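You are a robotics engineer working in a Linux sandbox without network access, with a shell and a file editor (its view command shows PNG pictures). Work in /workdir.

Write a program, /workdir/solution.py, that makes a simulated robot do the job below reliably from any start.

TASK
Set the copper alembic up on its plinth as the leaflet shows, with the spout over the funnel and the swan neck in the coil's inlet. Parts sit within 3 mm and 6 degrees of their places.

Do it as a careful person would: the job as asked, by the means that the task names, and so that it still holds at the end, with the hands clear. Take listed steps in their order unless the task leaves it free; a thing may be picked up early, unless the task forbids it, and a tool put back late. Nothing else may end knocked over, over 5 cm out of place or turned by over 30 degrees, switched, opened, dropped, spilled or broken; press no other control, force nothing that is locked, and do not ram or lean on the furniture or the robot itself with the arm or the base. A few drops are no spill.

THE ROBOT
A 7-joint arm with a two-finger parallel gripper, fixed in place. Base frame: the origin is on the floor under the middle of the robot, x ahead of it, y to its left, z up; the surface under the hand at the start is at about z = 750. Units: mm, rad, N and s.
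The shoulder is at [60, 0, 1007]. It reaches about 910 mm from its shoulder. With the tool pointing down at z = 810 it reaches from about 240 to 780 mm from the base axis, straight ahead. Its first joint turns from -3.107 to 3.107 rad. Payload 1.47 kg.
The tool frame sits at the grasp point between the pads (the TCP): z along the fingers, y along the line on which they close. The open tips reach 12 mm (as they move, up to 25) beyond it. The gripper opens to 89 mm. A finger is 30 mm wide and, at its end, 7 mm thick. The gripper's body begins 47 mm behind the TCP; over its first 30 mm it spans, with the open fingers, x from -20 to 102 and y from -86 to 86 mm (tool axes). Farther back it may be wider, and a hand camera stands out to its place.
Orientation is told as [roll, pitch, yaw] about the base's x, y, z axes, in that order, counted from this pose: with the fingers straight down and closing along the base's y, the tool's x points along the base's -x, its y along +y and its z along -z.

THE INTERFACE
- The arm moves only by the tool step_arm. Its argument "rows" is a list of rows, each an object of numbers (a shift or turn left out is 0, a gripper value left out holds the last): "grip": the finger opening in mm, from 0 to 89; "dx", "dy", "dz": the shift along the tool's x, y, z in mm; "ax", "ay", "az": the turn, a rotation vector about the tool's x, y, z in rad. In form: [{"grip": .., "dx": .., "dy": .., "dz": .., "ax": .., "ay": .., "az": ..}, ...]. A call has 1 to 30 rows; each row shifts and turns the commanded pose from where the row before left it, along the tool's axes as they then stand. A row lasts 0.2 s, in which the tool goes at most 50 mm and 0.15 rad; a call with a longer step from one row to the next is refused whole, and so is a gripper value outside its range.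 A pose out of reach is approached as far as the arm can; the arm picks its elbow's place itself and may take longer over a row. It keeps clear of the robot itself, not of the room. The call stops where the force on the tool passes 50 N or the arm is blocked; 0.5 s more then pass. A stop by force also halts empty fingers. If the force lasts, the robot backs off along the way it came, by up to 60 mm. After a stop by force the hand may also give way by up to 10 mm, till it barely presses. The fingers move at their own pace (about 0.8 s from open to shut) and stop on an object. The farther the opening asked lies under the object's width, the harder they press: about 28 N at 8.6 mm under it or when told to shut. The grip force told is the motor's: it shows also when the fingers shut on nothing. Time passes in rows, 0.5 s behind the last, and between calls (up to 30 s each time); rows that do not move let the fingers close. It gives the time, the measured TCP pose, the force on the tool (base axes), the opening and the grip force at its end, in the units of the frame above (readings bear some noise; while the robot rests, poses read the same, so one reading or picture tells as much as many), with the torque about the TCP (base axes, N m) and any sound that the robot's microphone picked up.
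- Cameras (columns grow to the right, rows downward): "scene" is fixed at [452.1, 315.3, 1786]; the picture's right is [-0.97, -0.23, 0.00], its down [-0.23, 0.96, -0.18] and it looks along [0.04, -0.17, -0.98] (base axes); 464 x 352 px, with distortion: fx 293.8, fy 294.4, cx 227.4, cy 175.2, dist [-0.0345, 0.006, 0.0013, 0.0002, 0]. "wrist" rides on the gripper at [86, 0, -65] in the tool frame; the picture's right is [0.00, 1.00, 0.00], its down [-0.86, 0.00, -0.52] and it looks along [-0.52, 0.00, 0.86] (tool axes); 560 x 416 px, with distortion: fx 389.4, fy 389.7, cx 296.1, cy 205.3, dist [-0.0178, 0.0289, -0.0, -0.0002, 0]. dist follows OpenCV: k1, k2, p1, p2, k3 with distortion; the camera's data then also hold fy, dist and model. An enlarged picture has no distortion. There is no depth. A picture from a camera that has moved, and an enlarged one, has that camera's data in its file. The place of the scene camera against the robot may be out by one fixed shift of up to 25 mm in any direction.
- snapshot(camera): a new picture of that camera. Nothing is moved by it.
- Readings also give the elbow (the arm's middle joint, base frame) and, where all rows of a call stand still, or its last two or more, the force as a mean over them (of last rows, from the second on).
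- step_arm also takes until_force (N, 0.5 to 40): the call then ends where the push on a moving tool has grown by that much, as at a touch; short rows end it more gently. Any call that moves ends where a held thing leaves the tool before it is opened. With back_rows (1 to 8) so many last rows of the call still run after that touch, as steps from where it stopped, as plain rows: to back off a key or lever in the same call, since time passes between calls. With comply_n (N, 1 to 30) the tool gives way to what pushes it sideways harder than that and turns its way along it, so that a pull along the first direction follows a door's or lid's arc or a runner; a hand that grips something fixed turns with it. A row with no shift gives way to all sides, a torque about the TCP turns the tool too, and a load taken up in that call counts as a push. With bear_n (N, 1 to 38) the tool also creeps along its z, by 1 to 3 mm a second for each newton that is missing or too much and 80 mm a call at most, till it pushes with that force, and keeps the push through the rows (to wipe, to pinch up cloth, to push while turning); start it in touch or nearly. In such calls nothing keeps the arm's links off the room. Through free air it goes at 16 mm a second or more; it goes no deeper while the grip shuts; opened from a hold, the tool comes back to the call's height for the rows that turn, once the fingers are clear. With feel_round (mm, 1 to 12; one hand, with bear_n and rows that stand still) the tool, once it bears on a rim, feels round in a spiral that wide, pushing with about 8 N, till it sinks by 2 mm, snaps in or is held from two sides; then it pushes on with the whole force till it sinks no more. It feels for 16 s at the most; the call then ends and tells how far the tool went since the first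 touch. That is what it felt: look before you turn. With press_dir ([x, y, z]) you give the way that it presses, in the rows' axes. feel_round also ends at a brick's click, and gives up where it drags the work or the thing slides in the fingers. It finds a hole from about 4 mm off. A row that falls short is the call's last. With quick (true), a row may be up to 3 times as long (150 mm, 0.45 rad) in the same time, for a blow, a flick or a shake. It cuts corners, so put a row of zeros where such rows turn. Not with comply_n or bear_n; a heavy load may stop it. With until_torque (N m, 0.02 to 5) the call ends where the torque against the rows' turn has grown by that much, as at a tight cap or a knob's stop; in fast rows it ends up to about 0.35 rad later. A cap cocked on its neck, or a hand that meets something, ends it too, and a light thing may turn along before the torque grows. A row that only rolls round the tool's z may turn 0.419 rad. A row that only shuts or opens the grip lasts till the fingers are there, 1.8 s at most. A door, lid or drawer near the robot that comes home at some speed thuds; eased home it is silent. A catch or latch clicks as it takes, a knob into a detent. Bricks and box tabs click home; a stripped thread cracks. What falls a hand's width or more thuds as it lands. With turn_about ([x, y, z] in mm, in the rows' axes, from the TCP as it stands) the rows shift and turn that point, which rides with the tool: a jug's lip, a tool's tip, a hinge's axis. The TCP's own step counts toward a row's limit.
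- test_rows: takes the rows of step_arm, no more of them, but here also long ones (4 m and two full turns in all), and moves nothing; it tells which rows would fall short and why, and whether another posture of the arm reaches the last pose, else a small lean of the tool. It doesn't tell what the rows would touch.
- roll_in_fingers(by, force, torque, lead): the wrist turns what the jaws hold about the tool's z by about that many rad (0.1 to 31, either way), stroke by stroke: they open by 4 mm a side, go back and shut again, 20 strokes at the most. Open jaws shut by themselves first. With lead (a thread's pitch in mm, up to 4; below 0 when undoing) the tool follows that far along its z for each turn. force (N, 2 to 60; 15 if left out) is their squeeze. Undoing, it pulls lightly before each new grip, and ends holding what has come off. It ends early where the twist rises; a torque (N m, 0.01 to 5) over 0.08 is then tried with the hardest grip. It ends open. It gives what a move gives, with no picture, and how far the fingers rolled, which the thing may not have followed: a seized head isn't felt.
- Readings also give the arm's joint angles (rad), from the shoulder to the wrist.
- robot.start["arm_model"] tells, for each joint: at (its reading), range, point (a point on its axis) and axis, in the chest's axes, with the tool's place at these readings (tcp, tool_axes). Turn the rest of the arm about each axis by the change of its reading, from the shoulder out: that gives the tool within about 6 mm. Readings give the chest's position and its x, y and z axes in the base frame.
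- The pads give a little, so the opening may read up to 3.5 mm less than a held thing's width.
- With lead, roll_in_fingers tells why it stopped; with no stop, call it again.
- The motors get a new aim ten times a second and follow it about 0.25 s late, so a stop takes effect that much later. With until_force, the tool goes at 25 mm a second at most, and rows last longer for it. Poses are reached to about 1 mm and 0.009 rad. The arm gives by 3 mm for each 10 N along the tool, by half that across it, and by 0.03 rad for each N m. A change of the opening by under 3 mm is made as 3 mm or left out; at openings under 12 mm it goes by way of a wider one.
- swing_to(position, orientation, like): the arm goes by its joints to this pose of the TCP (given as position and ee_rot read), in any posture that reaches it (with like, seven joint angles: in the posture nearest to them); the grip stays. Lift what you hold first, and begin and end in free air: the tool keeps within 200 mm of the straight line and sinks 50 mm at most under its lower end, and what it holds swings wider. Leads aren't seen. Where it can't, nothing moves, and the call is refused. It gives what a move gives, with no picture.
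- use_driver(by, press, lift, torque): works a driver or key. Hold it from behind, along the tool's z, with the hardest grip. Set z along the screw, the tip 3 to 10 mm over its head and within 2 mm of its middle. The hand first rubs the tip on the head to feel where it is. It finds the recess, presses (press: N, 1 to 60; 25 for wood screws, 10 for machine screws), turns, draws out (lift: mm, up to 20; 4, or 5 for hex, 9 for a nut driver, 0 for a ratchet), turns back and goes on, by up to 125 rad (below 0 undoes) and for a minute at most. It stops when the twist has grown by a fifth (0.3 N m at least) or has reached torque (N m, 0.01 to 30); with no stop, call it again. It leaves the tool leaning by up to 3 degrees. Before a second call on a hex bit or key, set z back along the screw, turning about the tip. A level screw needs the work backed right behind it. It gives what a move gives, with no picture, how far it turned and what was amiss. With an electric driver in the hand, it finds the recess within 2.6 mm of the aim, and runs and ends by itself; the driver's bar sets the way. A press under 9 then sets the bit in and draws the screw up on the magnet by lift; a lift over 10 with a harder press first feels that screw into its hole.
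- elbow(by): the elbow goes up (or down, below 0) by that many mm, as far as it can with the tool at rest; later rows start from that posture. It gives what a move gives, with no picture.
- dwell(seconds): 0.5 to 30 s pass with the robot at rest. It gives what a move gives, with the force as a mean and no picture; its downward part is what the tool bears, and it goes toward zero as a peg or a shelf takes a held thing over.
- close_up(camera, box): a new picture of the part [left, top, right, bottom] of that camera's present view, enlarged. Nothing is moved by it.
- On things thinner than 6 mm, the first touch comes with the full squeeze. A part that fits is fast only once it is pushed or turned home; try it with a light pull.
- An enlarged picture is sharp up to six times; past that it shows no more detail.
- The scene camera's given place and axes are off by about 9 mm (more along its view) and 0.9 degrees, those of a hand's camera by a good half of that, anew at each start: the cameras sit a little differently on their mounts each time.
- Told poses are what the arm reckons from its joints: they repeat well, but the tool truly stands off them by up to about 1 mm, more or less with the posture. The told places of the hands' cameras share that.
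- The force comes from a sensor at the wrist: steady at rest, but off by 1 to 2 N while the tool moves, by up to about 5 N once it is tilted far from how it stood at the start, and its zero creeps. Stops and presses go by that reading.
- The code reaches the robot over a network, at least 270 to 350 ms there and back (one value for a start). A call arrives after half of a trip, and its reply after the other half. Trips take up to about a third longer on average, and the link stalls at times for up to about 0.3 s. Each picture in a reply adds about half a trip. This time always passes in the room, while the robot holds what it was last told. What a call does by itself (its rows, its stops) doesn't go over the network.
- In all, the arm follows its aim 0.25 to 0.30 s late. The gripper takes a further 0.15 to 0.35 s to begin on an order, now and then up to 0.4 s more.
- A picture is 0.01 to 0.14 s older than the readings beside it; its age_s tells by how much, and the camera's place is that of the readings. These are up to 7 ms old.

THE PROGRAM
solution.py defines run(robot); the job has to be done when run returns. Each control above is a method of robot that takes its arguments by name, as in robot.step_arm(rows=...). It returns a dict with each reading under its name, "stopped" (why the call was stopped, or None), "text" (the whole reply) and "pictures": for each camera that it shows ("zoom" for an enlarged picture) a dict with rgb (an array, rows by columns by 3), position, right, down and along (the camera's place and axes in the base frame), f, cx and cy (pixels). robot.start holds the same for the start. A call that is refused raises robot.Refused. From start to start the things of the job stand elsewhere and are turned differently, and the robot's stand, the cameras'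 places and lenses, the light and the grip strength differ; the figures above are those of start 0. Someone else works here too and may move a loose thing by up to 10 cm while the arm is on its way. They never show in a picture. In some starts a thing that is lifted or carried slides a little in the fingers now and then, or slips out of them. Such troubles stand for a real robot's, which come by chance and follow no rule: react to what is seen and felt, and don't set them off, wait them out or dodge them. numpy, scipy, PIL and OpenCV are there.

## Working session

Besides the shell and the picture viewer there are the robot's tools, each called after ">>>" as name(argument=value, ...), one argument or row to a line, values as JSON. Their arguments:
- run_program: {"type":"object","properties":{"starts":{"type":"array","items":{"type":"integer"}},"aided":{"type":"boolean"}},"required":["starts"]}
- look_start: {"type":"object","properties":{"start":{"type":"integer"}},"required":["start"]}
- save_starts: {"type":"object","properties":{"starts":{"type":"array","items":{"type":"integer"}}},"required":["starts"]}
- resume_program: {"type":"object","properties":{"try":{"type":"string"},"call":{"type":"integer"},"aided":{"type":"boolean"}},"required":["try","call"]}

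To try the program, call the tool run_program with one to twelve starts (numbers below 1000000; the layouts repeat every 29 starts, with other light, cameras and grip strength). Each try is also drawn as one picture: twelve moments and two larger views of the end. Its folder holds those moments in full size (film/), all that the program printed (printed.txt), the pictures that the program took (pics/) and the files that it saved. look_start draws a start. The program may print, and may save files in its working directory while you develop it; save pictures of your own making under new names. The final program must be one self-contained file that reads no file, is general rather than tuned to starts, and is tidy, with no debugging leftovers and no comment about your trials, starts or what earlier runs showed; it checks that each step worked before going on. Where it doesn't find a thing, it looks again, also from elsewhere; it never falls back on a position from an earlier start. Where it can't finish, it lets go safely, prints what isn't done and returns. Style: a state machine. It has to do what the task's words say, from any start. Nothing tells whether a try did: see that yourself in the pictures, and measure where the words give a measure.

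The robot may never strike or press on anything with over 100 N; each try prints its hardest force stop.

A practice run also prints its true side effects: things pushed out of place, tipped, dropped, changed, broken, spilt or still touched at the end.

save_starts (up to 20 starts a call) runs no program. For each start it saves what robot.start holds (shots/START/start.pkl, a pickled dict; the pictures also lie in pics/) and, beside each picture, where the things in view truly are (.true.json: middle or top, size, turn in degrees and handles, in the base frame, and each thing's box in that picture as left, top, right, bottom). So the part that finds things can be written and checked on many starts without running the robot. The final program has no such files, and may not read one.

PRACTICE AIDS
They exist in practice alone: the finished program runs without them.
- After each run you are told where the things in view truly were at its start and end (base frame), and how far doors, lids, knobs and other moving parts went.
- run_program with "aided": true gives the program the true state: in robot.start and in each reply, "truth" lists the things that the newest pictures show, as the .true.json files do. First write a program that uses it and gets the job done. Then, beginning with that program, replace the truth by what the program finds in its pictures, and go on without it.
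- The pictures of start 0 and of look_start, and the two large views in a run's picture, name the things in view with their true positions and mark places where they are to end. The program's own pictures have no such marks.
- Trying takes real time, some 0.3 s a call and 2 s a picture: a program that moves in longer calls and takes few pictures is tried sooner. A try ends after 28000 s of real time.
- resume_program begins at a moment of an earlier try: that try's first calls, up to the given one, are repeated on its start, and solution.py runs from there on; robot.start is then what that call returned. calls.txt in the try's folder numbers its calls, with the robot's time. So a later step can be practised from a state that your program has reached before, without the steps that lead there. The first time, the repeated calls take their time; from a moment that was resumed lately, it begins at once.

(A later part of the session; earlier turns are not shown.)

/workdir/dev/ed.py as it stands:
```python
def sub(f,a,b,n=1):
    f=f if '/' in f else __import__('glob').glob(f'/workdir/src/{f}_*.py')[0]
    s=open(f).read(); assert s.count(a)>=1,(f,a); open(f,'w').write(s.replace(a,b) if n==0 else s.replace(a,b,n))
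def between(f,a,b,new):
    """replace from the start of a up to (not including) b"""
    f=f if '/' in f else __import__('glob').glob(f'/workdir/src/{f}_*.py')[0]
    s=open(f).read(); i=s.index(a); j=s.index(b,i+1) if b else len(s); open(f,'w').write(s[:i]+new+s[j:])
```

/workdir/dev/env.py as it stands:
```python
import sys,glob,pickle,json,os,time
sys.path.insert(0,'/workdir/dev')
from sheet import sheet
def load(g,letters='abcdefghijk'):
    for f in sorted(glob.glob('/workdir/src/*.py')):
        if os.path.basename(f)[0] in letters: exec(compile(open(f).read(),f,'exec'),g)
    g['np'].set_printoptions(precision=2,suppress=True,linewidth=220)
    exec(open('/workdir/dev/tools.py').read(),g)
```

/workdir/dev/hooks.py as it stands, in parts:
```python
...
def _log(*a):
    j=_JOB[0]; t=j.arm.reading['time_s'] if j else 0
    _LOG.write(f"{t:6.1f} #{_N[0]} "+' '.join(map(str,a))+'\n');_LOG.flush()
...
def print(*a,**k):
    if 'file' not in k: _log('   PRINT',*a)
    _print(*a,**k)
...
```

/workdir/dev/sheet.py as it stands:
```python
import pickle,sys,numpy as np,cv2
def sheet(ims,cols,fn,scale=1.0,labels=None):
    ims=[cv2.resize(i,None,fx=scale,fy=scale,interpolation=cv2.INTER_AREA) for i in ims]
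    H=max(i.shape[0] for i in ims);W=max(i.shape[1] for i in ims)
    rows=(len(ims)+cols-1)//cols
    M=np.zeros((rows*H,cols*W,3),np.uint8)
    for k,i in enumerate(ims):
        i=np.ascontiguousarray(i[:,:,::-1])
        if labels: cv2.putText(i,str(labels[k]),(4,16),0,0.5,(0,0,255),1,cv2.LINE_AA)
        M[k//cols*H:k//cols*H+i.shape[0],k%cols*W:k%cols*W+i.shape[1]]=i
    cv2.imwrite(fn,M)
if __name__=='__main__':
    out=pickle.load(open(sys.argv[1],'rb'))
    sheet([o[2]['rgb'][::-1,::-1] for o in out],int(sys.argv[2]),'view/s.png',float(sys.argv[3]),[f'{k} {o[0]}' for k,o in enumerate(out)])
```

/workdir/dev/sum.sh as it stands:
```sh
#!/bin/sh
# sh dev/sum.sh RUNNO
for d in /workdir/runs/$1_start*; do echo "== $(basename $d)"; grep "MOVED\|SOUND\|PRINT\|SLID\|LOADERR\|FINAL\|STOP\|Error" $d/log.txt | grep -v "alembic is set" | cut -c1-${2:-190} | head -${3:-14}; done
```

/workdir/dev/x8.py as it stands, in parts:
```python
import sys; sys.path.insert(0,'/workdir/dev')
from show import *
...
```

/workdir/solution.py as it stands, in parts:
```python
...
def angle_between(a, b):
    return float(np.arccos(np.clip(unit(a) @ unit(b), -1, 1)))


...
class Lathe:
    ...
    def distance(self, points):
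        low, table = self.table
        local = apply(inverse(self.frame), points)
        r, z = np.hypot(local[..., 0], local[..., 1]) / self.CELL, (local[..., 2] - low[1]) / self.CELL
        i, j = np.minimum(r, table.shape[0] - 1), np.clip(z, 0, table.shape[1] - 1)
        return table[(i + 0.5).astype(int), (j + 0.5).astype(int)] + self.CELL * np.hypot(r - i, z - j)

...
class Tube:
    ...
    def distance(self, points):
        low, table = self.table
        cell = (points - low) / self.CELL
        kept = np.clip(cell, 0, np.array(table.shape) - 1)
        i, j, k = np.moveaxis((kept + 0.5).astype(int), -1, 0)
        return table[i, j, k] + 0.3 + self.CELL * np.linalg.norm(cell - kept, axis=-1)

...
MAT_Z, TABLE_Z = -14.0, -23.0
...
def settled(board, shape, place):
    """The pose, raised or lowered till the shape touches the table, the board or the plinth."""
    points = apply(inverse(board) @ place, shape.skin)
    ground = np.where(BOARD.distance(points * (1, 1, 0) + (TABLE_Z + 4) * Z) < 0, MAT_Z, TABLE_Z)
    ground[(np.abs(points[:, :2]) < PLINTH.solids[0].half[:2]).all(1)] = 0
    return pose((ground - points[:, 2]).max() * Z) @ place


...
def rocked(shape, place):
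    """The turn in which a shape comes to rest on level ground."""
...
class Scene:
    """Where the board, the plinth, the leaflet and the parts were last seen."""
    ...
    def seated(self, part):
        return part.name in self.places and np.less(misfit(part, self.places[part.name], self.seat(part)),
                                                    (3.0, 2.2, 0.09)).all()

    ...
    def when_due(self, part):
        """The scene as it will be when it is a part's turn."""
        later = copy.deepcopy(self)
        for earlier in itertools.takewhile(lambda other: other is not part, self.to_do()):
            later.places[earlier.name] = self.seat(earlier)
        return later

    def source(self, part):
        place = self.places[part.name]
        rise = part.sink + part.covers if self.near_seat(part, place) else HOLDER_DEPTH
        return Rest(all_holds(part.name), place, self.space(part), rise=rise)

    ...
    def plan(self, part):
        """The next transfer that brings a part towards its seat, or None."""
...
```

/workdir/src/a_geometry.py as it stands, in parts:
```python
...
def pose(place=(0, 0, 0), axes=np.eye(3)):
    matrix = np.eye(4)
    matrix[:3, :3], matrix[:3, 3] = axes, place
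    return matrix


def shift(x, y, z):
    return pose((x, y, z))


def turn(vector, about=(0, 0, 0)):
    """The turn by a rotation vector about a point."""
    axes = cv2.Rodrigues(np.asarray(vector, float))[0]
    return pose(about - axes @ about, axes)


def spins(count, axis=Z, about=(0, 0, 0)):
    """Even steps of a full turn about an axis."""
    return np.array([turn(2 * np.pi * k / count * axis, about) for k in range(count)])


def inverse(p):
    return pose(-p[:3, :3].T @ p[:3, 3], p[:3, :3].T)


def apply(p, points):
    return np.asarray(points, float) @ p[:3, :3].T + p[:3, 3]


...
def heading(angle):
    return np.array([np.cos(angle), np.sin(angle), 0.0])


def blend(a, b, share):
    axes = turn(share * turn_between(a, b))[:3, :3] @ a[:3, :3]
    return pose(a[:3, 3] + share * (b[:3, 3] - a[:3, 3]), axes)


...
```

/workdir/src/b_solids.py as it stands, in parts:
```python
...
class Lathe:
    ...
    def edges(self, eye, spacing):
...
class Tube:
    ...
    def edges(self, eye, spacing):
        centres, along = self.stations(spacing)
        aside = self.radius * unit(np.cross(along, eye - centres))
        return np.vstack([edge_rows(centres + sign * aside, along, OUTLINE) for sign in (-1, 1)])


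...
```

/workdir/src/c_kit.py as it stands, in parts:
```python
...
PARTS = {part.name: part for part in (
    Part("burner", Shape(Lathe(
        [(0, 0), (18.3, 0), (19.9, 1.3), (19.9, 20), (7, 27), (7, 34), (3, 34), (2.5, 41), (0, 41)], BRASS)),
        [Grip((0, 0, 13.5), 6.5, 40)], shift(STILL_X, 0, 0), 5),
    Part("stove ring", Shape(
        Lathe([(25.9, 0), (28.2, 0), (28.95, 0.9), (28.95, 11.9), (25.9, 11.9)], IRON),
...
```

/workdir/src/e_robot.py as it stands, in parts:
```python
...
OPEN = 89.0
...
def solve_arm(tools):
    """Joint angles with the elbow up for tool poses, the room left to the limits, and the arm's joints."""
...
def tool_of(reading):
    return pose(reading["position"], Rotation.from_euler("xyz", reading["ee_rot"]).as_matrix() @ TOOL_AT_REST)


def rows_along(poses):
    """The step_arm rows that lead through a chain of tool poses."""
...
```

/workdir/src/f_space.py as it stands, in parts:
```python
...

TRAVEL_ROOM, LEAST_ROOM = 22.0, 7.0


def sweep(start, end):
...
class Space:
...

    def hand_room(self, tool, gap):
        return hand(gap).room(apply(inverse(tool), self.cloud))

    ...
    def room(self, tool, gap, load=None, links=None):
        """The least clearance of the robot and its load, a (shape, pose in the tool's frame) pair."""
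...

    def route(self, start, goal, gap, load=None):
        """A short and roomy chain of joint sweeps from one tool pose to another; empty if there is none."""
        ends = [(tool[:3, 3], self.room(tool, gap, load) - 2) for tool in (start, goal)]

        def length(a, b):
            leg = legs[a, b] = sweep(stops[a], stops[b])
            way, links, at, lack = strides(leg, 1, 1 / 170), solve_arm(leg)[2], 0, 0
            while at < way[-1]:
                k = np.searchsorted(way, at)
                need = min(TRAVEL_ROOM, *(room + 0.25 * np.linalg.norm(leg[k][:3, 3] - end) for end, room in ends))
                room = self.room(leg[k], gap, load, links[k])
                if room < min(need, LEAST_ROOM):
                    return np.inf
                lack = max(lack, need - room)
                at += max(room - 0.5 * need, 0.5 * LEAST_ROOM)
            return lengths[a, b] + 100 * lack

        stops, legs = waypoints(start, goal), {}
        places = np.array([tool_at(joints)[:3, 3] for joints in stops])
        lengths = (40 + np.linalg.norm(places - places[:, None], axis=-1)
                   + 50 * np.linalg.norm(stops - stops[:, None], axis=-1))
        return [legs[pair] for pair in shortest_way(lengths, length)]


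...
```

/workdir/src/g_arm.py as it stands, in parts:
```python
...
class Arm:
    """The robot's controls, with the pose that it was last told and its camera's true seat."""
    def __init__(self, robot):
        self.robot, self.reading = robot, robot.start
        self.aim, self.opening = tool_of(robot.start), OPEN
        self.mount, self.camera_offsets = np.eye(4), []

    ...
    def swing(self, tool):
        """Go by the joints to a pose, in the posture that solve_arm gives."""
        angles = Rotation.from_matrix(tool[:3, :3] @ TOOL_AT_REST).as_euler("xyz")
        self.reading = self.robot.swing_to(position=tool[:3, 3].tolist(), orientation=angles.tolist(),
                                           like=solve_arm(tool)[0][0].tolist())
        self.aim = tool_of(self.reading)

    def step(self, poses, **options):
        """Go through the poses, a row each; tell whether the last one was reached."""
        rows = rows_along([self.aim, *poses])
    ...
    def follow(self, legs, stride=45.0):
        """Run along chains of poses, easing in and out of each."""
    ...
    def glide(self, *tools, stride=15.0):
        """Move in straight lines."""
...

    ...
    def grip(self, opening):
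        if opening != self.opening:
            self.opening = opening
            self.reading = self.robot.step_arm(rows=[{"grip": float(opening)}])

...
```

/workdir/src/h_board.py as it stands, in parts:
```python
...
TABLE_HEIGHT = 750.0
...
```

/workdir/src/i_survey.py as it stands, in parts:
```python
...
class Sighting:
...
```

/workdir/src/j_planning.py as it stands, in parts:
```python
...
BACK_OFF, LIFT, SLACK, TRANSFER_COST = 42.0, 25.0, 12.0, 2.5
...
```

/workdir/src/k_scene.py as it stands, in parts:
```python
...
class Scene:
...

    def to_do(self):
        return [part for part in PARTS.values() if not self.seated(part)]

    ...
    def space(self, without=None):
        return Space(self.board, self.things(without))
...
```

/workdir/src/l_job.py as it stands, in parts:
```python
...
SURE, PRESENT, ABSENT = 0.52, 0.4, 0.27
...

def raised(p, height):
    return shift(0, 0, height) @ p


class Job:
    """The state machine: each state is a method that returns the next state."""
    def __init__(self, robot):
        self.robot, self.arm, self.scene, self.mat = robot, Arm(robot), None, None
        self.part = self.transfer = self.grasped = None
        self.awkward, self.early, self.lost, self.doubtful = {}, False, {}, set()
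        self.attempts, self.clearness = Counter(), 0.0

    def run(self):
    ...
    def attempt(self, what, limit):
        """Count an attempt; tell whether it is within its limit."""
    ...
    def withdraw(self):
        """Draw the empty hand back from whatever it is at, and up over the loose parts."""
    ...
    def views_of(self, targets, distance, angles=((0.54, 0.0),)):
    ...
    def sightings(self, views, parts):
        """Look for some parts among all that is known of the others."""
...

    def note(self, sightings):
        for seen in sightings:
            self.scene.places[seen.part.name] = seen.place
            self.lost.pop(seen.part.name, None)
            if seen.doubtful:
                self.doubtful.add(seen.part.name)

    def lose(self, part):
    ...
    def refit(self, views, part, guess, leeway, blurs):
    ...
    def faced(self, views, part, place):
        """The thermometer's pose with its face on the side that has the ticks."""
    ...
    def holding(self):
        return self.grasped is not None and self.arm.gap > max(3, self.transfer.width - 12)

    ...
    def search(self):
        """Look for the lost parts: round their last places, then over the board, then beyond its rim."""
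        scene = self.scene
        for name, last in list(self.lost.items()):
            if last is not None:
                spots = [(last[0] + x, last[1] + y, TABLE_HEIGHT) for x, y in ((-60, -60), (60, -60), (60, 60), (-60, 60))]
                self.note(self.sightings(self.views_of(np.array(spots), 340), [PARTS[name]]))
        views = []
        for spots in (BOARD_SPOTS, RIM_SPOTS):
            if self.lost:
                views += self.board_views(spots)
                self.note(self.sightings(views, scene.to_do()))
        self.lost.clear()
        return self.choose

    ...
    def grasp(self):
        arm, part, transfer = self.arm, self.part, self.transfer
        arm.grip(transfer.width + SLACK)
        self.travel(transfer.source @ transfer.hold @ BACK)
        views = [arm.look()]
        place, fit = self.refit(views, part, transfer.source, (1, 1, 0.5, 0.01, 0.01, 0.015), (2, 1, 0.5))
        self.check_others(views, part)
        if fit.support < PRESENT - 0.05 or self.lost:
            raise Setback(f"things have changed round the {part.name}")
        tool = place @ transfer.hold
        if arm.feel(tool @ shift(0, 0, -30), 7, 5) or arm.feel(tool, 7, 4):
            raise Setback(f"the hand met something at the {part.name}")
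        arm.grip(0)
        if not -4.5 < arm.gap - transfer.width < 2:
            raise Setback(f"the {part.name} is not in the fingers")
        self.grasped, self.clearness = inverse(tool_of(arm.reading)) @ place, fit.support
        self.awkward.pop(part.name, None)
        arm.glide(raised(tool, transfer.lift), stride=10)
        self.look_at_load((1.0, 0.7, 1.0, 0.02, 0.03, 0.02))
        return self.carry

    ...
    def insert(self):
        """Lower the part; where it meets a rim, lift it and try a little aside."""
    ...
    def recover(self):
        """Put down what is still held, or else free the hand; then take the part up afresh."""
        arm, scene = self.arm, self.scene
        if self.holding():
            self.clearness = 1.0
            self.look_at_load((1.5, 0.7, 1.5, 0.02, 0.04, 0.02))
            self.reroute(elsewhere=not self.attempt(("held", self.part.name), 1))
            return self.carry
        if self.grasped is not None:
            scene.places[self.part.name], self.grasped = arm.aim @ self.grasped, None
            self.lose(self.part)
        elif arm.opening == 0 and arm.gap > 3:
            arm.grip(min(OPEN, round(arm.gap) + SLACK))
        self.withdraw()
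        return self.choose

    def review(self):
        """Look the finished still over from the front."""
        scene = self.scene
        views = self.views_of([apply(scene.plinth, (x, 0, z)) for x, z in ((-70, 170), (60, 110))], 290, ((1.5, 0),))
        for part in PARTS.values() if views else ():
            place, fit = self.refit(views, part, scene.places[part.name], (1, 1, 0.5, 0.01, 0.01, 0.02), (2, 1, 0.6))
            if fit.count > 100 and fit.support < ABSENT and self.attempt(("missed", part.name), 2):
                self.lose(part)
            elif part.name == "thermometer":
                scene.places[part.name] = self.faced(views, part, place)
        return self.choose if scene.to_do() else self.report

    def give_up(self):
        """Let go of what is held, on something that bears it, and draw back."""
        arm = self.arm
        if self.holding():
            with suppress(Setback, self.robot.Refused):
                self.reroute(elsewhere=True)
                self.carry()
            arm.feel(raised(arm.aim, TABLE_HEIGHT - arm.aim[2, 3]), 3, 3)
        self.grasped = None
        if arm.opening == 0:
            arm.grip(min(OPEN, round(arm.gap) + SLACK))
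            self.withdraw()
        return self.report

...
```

View /workdir/view/a.png

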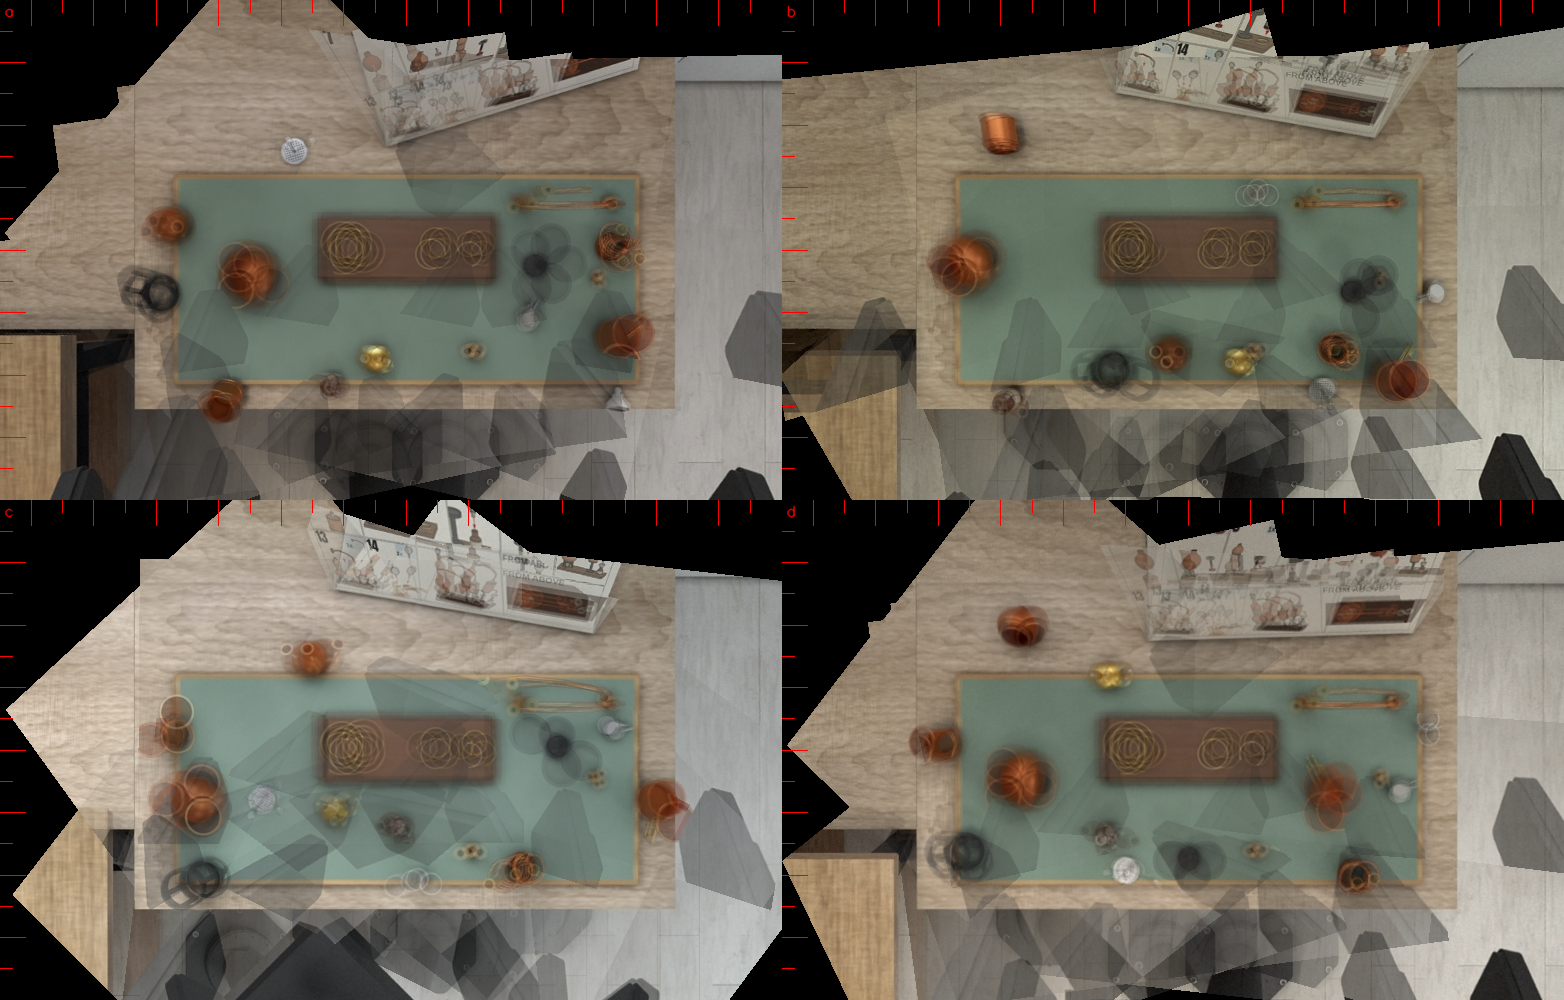

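```bash
cd /workdir && cat > /tmp/e1.py <<'E'
import sys; sys.path.insert(0,'/workdir/dev')
from ed import *
# drop flag
sub('g','''        self.aim, self.opening = tool_of(robot.start), OPEN
''','''        self.aim, self.opening, self.laden = tool_of(robot.start), OPEN, False
''')
sub('g','''                self.aim = tool_of(self.reading)
                return False
''','''                self.aim = tool_of(self.reading)
                self.laden = self.laden and "left the tool" not in self.reading["stopped"]
                return False
''')
sub('g','''            self.opening = opening
''','''            self.opening, self.laden = opening, opening == 0
''')
sub('l','''        return self.grasped is not None and self.arm.gap > max(3, self.transfer.width - 12)''',
'''        return self.grasped is not None and self.arm.laden and self.arm.gap > max(3, self.transfer.width - 12)''')
# brink
sub('f','''TRAVEL_ROOM, LEAST_ROOM = 22.0, 7.0
''','''TRAVEL_ROOM, LEAST_ROOM = 22.0, 7.0
WELL_INSIDE = (-335, -150, -np.inf), (330, np.inf, np.inf)
''')
sub('f','''    def hand_room(self''','''    def inward(self, points):
        """The shortest level shifts that bring points well inside the table's edges."""
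        local = apply(inverse(self.board), points)
        return (np.clip(local, *WELL_INSIDE) - local) @ self.board[:3, :3].T

    def hand_room(self''')
sub('f','''            return lengths[a, b] + 100 * lack
''','''            brink = np.linalg.norm(self.inward([apply(tool @ load[1], load[0].middle) for tool in leg]), axis=1) if load else 0
            return lengths[a, b] + 100 * lack + np.mean(brink) * way[-1] / 12
''')
sub('f','''    def route(self''','''    def lift(self, tool, gap, load, height):
        """Tool poses that lift a load and, as far as there is room, draw it in from the table's edge."""
        foot, top = raised(tool, height - 20), raised(tool, height)
        inward = self.inward(apply(tool @ load[1], load[0].middle))
        least = min(LEAST_ROOM, self.room(foot, gap, load) - 1)
        for share, more, angle in itertools.product((1, 0.6), (0, 25), (0, -0.45, 0.45, -0.8, 0.8)):
            end = pose(share / np.cos(angle) * apply(turn(angle * Z), inward) + more * Z) @ top
            if solve_arm(end)[1][0] > 0.03 and all(self.room(blend(foot, end, at), gap, load) > least + 5 * at
                                                   for at in np.linspace(0.1, 1, 10)):
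                return [tool, foot, end]
        return [tool, top]

    def route(self''')
sub('l','''def raised(p, height):
    return shift(0, 0, height) @ p


''','')
sub('a','''def turn(vector''','''def raised(p, height):
    return shift(0, 0, height) @ p


def turn(vector''')
sub('l','''        arm.glide(raised(tool, transfer.lift), stride=10)
''','''        arm.follow([self.scene.space(part).lift(tool, transfer.width, (part.shape, self.grasped), transfer.lift)], 18)
''')
between('l','''        if self.grasped is not None:
            scene.places[self.part.name], self.grasped = arm.aim''','''    def review''','''        dropped = self.grasped is not None
        if dropped:
            scene.places[self.part.name], self.grasped = arm.aim @ self.grasped, None
            self.lose(self.part)
        if arm.opening == 0 and arm.gap > 3:
            arm.grip(min(OPEN, round(arm.gap) + SLACK))
        self.withdraw()
        return self.review if dropped else self.choose

''')
E
python /tmp/e1.py && grep -n "raised" src/*.py | head -5
```

```text
src/a_geometry.py:37:def raised(p, height):
src/f_space.py:75:        foot, top = raised(tool, height - 20), raised(tool, height)
src/f_space.py:129:    """Joint angles of two tool poses, then of raised and drawn-in poses round them."""
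src/i_survey.py:77:    """The pose, raised or lowered till the shape touches the table, the board or the plinth."""
src/l_job.py:61:        for tool in (arm.aim @ BACK, raised(arm.aim @ BACK, max(0, TABLE_HEIGHT + 110 - arm.aim[2, 3]))):
```

```bash
cd /workdir && cat > /tmp/e2.py <<'E'
import sys; sys.path.insert(0,'/workdir/dev')
from ed import *
sub('l','''        self.attempts, self.clearness = Counter(), 0.0
''','''        self.attempts, self.clearness, self.shaken = Counter(), 0.0, False
''')
between('l','''        dropped = self.grasped is not None
''','''    def give_up''','''        if self.grasped is not None:
            scene.places[self.part.name], self.grasped = arm.aim @ self.grasped, None
            self.shaken = scene.over_plinth(scene.places[self.part.name][:3, 3])
            self.lose(self.part)
        if arm.opening == 0 and arm.gap > 3:
            arm.grip(min(OPEN, round(arm.gap) + SLACK))
        self.withdraw()
        return self.choose

    def review(self):
        """Look the still over from the front, to see that what was seated still is."""
        scene, self.shaken = self.scene, False
        views = self.views_of([apply(scene.plinth, (x, 0, z)) for x, z in ((-70, 170), (60, 110))], 290, ((1.5, 0),))
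        for part in filter(scene.seated, PARTS.values()) if views else ():
            place, fit = self.refit(views, part, scene.places[part.name], (1, 1, 0.5, 0.01, 0.01, 0.02), (2, 1, 0.6))
            if fit.count > 100 and fit.support < ABSENT and self.attempt(("missed", part.name), 2):
                self.lose(part)
            elif part.name == "thermometer":
                scene.places[part.name] = self.faced(views, part, place)
        return self.choose if scene.to_do() else self.report

''')
sub('l','''        if self.lost:
            return self.search
''','''        if self.lost:
            return self.search
        if self.shaken:
            return self.review
''')
sub('l','''        for name, last in list(self.lost.items()):
            if last is not None:
                spots = [(last[0] + x, last[1] + y, TABLE_HEIGHT) for x, y in ((-60, -60), (60, -60), (60, 60), (-60, 60))]
                self.note(self.sightings(self.views_of(np.array(spots), 340), [PARTS[name]]))
''','''        for name, last in list(self.lost.items()):
            if last is not None and scene.over_plinth(last):
                self.note(self.perched(PARTS[name]))
            if last is not None and name in self.lost:
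                spots = [(last[0] + x, last[1] + y, TABLE_HEIGHT) for x, y in ((-60, -60), (60, -60), (60, 60), (-60, 60))]
                self.note(self.sightings(self.views_of(np.array(spots), 340), [PARTS[name]]))
''')
sub('l','''    def note(self''','''    def perched(self, part):
        """A list with a sighting of a part that has come down on its seat, true or askew; empty if there is none."""
        seat = self.scene.seat(part)
        views = self.views_of([apply(seat, part.shape.middle)], 240, ((0.7, -0.8), (0.7, 0.8)))
        guesses = [seat, *(raised(turn(tilt * heading(angle), seat[:3, 3]) @ seat, height)
                           for tilt, height in {(0.2, min(part.sink, 12)), (0.2, part.sink), (0.5, part.sink + 8)}
                           for angle in np.arange(6) * np.pi / 3)]
        if part.folds == 1 and not part.flat:
            guesses = [guess @ spun for guess in guesses for spun in spins(3)]
        place, fit = max((self.refit(views, part, guess, (3, 3, 3, 0.12, 0.12, 0.3), (3, 1.8, 1)) for guess in guesses),
                         key=lambda found: found[1].support)
        return [Sighting(part, place, fit.support)] if fit.support > SURE else []

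    def note(self''')
sub('k','''    def to_do(self)''','''    def over_plinth(self, point):
        """Whether something that falls from a point may land on the plinth or on what stands there."""
        return (np.abs(apply(inverse(self.plinth), point)[:2]) < (200, 110)).all()

    def to_do(self)''')
E
python /tmp/e2.py
cat > dev/drops.py <<'E'
# ---- development only: open the fingers in mid-carry to practise the recovery
_RNG=[None]; _DROPPED=Counter(); _DROP_PARTS=None; _P_LIFT=0.2
_step3=Arm.step
def _step4(self,poses,**o):
    j=_JOB[0]
    f=_sys._getframe(1); chain=[]
    while f and len(chain)<6: chain.append(f.f_code.co_name); f=f.f_back
    if _RNG[0] is None: _RNG[0]=np.random.default_rng(int(abs(sum(self.robot.start['position']))*1000)+_SEED)
    rng=_RNG[0]
    if j and j.grasped is not None and not o and not _DROPPED[j.part.name] and (_DROP_PARTS is None or j.part.name in _DROP_PARTS) and ('carry' in chain or 'grasp' in chain and rng.random()<_P_LIFT):
        _DROPPED[j.part.name]+=1
        k=int(rng.integers(max(1,len(poses)-3) if 'grasp' in chain else 1,len(poses)+1))
        rows=rows_along([self.aim,*poses])[:k+2]; rows+=[{'dx':0.}]*(k+2-len(rows))
        rows[k-1]=dict(rows[k-1],grip=float(min(89,self.gap+7)))
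        for first in range(0,len(rows),30): self.reading=self.robot.step_arm(rows=rows[first:first+30])
        self.aim=tool_of(self.reading);self.laden=False
        _log(f"   DROP {j.part.name} in {'lift' if 'grasp' in chain else 'carry'} row {k}/{len(poses)} at board {apply(inverse(j.scene.board),(poses[min(k,len(poses)-1)]@j.grasped)[:3,3]).round()} gap {self.gap}")
        self.reading=self.robot.step_arm(rows=[{'grip':0.}]); self.reading['stopped']='the held thing left the tool'
        return False
    return _step3(self,poses,**o)
Arm.step=_step4
_SEED=0
E
cat dev/build.py; sed -i 's/MOVED\\|SOUND/DROP\\|MOVED\\|SOUND/' dev/sum.sh; cat dev/sum.sh
```

```text
import sys,glob,os
letters=sys.argv[1];out='\n\n'.join(open(f).read() for f in sorted(glob.glob('/workdir/src/*.py')) if os.path.basename(f)[0] in letters)
for f in sys.argv[2:]: out+='\n\n'+open(f).read()
open('/workdir/solution.py','w').write(out)
#!/bin/sh
# sh dev/sum.sh RUNNO
for d in /workdir/runs/$1_start*; do echo "== $(basename $d)"; grep "DROP\|MOVED\|SOUND\|PRINT\|SLID\|LOADERR\|FINAL\|STOP\|Error" $d/log.txt | grep -v "alembic is set" | cut -c1-${2:-190} | head -${3:-14}; done
```

```bash
cd /workdir && cat > dev/t_fallen.py <<'E'
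"""python dev/t_fallen.py SEED COUNT [part...]: can a fallen part be brought to its seat?"""
import sys; sys.path.insert(0,'/workdir/dev')
from env import *; load(globals(),'abcdefghijk')
L=pickle.load(open('dev/layouts.pkl','rb'))
rng=np.random.default_rng(int(sys.argv[1]));N=int(sys.argv[2]);names=[n for n in PARTS if n[:4] in sys.argv[3:]] or list(PARTS)
def lean(t): return int(round(np.degrees(angle_between(t[:3,2],-Z))))
cases=[]
for n in names:
    part=PARTS[n]
    for i in range(N):
        k=int(rng.integers(29));board,places=L[k]
        S=Scene(board,board);S.places=dict(places);S.leaflet=board@shift(150,200,TABLE_Z);S=S.when_due(part)
        src=apply(inverse(board),places[n][:3,3]);sp=S.space(part)
        for _ in range(200):
            tilt=rng.choice([np.pi/2]*3+[np.pi,0] if part.stands else [np.pi/2,-np.pi/2]+[np.pi]*(not part.flat))
            t=rocked(part.shape,turn(rng.uniform(0,6.3)*Z)@turn(tilt*X)@turn((0 if part.flat else rng.uniform(0,6.3))*Z))
            u=rng.uniform(0,1);spot=apply(board,(src*(1-u)+part.seat[:3,3]*u+rng.normal(0,45,3))*(1,1,0))
            pl=settled(board,part.shape,pose(spot-apply(t,part.shape.middle))@t)
            loc=apply(inverse(board),spot);m=apply(inverse(board)@pl,part.shape.skin)
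            on=(np.abs(m[:,:2])<(140,50)).all(1)
            if loc[1]>-235 and abs(loc[0])<410 and not 0<on.mean()<.7 and part.shape.distance(apply(inverse(pl),sp.cloud[len(sp.rim):])).min()>-.5: break
        S.places[n]=pl;line=[];t0=time.time();ok=False
        for it in range(4):
            t=S.plan(part)
            if t is None: line.append('NONE');break
            S.places[n]=t.target;line.append(f"{t.cost:.1f} w{t.width:.0f} {lean(t.source@t.hold)}>{lean(t.target@t.hold)}")
            if S.seated(part): ok=True;break
        print('ok  ' if ok else 'FAIL',n[:4],f"L{k} x{board[0,3]:.0f}",loc[:2].round(),f"z{m[:,2].min():.0f} tilt{np.degrees(angle_between(pl[:3,2],Z)):.0f} {time.time()-t0:.0f}s",'|'.join(line),flush=True)
        if not ok: cases.append((k,n,pl));pickle.dump(cases,open(f'/tmp/fallen_{sys.argv[1]}.pkl','wb'))
E
(OMP_NUM_THREADS=1 nohup python dev/t_fallen.py 1 20 > /tmp/fallen1.txt 2>&1 &) ; python dev/build.py abcdefghijkl dev/hooks.py dev/drops.py; python -c "import ast;ast.parse(open('solution.py').read())"; sleep 45; cat /tmp/fallen1.txt
```

```text
ok   burn L13 x553 [-232. -131.] z-14 tilt90 1s 5.4 w40 20>70
ok   burn L0 x653 [ -34. -123.] z-14 tilt0 2s 4.5 w40 0>0
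ok   burn L8 x604 [-202.   82.] z-14 tilt90 5s 9.6 w40 10>10|5.5 w40 20>70
ok   burn L17 x603 [-165.  -71.] z-14 tilt0 2s 4.5 w40 0>0
ok   burn L10 x603 [-117.  -87.] z-14 tilt90 5s 11.0 w40 23>12|5.6 w40 21>70
ok   burn L26 x603 [-22.   1.] z-0 tilt90 3s 6.2 w40 16>80
ok   burn L7 x703 [   8. -102.] z-14 tilt90 1s 5.4 w40 21>70
ok   burn L10 x603 [-270. -123.] z-14 tilt90 4s 9.8 w40 11>11|5.5 w40 21>70
ok   burn L12 x603 [ -46. -153.] z-14 tilt0 1s 4.5 w40 10>10
ok   burn L25 x653 [ -21. -139.] z-14 tilt90 1s 5.3 w40 20>70
ok   burn L7 x703 [-3.  4.] z-0 tilt90 3s 6.2 w40 25>70
ok   burn L10 x603 [-313. -171.] z-14 tilt90 4s 9.6 w40 16>10|5.4 w40 20>70
ok   burn L10 x603 [-269. -197.] z-14 tilt90 4s 9.9 w40 11>11|5.5 w40 21>70
ok   burn L27 x391 [-21. -76.] z-14 tilt90 1s 5.6 w40 21>70
ok   burn L8 x604 [-76. 110.] z-14 tilt180 5s 10.6 w40 60>30|5.7 w40 20>70
```

>>> run_program(
  starts=[203,211,212],
  aided=true,
)

```text
start 203: the program ran to its end; ended at 763 s after 364 calls; force stops 0; side effects: none; picture: runs/020_start203/film.png
truly, at the start (base frame, mm): spirit burner middle [502.0, 271.0, 779.0], turned -141.0 degrees; stove ring middle [495.0, 378.0, 785.0], turned -161.0 degrees; copper boiler middle [589.0, 300.0, 792.0], turned -2.0 degrees; copper column middle [563.0, 486.0, 779.0], turned -66.0 degrees; petal sieve middle [499.0, 185.0, 786.0], turned 81.0 degrees; onion helmet middle [750.0, 319.0, 789.0], turned 158.0 degrees; cooler pedestal middle [509.0, -113.0, 802.0], turned -76.0 degrees; receiver phial middle [420.0, 154.0, 776.0], turned 125.0 degrees; phial funnel middle [578.0, -298.0, 767.0], turned -9.0 degrees; cooling bucket middle [449.0, 46.0, 790.0], turned -60.0 degrees; cooling coil middle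 [414.0, -93.0, 791.0], turned 27.0 degrees; swan neck pipe middle [729.0, -148.0, 801.0], turned -90.0 degrees; dial thermometer middle [533.0, -47.0, 765.0], turned 154.0 degrees; alembic kit board middle [606.0, 100.0, 783.0], turned -90.0 degrees; walnut plinth middle [653.0, 100.0, 769.0], turned -90.0 degrees
truly, at the end (base frame, mm): stove ring middle [654.0, 191.0, 799.0], turned -90.0 degrees; copper boiler middle [654.0, 190.0, 853.0], turned -16.0 degrees; copper column middle [653.0, 190.0, 903.0], turned -76.0 degrees; petal sieve middle [653.0, 189.0, 916.0], turned 56.0 degrees; onion helmet middle [879.0, 426.0, 773.0], turned -177.0 degrees; cooler pedestal middle [509.0, -113.0, 802.0], turned -76.0 degrees; receiver phial middle [420.0, 154.0, 776.0], turned 125.0 degrees; phial funnel middle [578.0, -298.0, 767.0], turned -9.0 degrees; cooling bucket middle [449.0, 46.0, 790.0], turned -60.0 degrees; cooling coil middle [414.0, -93.0, 791.0], turned 27.0 degrees; swan neck pipe middle [729.0, -148.0, 801.0], turned -90.0 degrees; dial thermometer middle [533.0, -47.0, 765.0], turned 154.0 degrees; walnut plinth middle [653.0, 100.0, 769.0], turned -90.0 degrees; alembic kit board middle [606.0, 100.0, 783.0], turned -90.0 degrees
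grasp: the arm stopped: the held thing left the tool
The burner is not where it was.
carry: the arm stopped: the held thing left the tool
The stove ring is not where it was.
carry: the arm stopped: the held thing left the tool
The boiler is not where it was.
carry: the arm stopped: the held thing left the tool
The column is not where it was.
grasp: the arm stopped: the held thing left the tool
The sieve is not where it was.
carry: the arm stopped: the held thing left the tool
The helmet is not where it was.
inspect: the helmet cannot be reached
inspect: the helmet cannot be reached
inspect: the helmet cannot be reached
Not done: helmet, pedestal, phial, funnel, bucket, coil, swan neck, thermometer

start 211: the program ran to its end; ended at 584 s after 301 calls; force stops 0; side effects: none; picture: runs/020_start211/film.png
truly, at the start (base frame, mm): spirit burner middle [762.0, 171.0, 770.0], turned 65.0 degrees; stove ring middle [485.0, 272.0, 785.0], turned 77.0 degrees; copper boiler middle [701.0, 292.0, 792.0], turned 179.0 degrees; copper column middle [613.0, 301.0, 783.0], turned -23.0 degrees; petal sieve middle [364.0, -68.0, 781.0], turned -57.0 degrees; onion helmet middle [602.0, 196.0, 789.0], turned 150.0 degrees; cooler pedestal middle [578.0, -240.0, 802.0], turned 178.0 degrees; receiver phial middle [461.0, 33.0, 785.0], turned 26.0 degrees; phial funnel middle [445.0, 179.0, 776.0], turned -178.0 degrees; cooling bucket middle [441.0, -344.0, 790.0], turned 125.0 degrees; cooling coil middle [372.0, 97.0, 792.0], turned 60.0 degrees; swan neck pipe middle [679.0, -248.0, 801.0], turned -90.0 degrees; dial thermometer middle [715.0, -239.0, 765.0], turned 125.0 degrees; alembic kit board middle [556.0, 0.0, 783.0], turned -90.0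 degrees; walnut plinth middle [604.0, 0.0, 769.0], turned -90.0 degrees
truly, at the end (base frame, mm): spirit burner middle [603.0, 90.0, 793.0], turned -68.0 degrees; stove ring middle [604.0, 90.0, 799.0], turned 30.0 degrees; copper boiler middle [604.0, 90.0, 853.0], turned 119.0 degrees; copper column middle [604.0, 90.0, 903.0], turned -34.0 degrees; petal sieve middle [455.0, 1.0, 772.0], turned -89.0 degrees; onion helmet middle [602.0, 196.0, 789.0], turned 150.0 degrees; cooler pedestal middle [578.0, -240.0, 802.0], turned 178.0 degrees; receiver phial middle [461.0, 33.0, 785.0], turned 26.0 degrees; phial funnel middle [445.0, 179.0, 776.0], turned -178.0 degrees; cooling bucket middle [441.0, -344.0, 790.0], turned 125.0 degrees; cooling coil middle [372.0, 97.0, 792.0], turned 60.0 degrees; swan neck pipe middle [679.0, -248.0, 801.0], turned -90.0 degrees; dial thermometer middle [715.0, -239.0, 765.0], turned 125.0 degrees; alembic kit board middle [556.0, 0.0, 783.0], turned -90.0 degrees; walnut plinth middle [603.0, 0.0, 769.0], turned -90.0 degrees
grasp: things have changed round the burner
carry: the arm stopped: the held thing left the tool
The burner is not where it was.
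grasp: the arm stopped: the held thing left the tool
The stove ring is not where it was.
grasp: the arm stopped: the held thing left the tool
The boiler is not where it was.
grasp: the arm stopped: the held thing left the tool
The column is not where it was.
carry: the arm stopped: the held thing left the tool
The sieve is not where it was.
inspect: the sieve cannot be reached
inspect: the sieve cannot be reached
inspect: the sieve cannot be reached
Not done: sieve, helmet, pedestal, phial, funnel, bucket, coil, swan neck, thermometer

start 212: the program ran to its end; ended at 613 s after 216 calls; force stops 0; side effects: none; picture: runs/020_start212/film.png
truly, at the start (base frame, mm): spirit burner middle [502.0, 107.0, 779.0], turned -121.0 degrees; stove ring middle [421.0, 198.0, 785.0], turned 78.0 degrees; copper boiler middle [652.0, 320.0, 792.0], turned 81.0 degrees; copper column middle [409.0, 116.0, 783.0], turned 171.0 degrees; petal sieve middle [744.0, 188.0, 782.0], turned 15.0 degrees; onion helmet middle [512.0, 192.0, 789.0], turned -110.0 degrees; cooler pedestal middle [539.0, -222.0, 802.0], turned 27.0 degrees; receiver phial middle [479.0, -92.0, 785.0], turned 51.0 degrees; phial funnel middle [377.0, -93.0, 767.0], turned 118.0 degrees; cooling bucket middle [454.0, -359.0, 790.0], turned -179.0 degrees; cooling coil middle [599.0, -346.0, 796.0], turned 110.0 degrees; swan neck pipe middle [678.0, -248.0, 801.0], turned -90.0 degrees; dial thermometer middle [632.0, -169.0, 765.0], turned -60.0 degrees
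truly, at the end (base frame, mm): spirit burner middle [588.0, 86.0, 799.0], turned -122.0 degrees; stove ring middle [421.0, 198.0, 785.0], turned 78.0 degrees; copper boiler middle [652.0, 320.0, 792.0], turned 81.0 degrees; copper column middle [409.0, 116.0, 783.0], turned 171.0 degrees; petal sieve middle [744.0, 188.0, 782.0], turned 15.0 degrees; onion helmet middle [512.0, 192.0, 789.0], turned -110.0 degrees; cooler pedestal middle [539.0, -222.0, 802.0], turned 27.0 degrees; receiver phial middle [479.0, -92.0, 785.0], turned 51.0 degrees; phial funnel middle [377.0, -93.0, 767.0], turned 118.0 degrees; cooling bucket middle [454.0, -359.0, 790.0], turned -179.0 degrees; cooling coil middle [599.0, -346.0, 796.0], turned 110.0 degrees; swan neck pipe middle [678.0, -248.0, 801.0], turned -90.0 degrees; dial thermometer middle [632.0, -169.0, 765.0], turned -60.0 degrees
carry: the arm stopped: the held thing left the tool
The burner is not where it was.
Not done: burner, stove ring, boiler, column, sieve, helmet, pedestal, phial, funnel, bucket, coil, swan neck, thermometer
```

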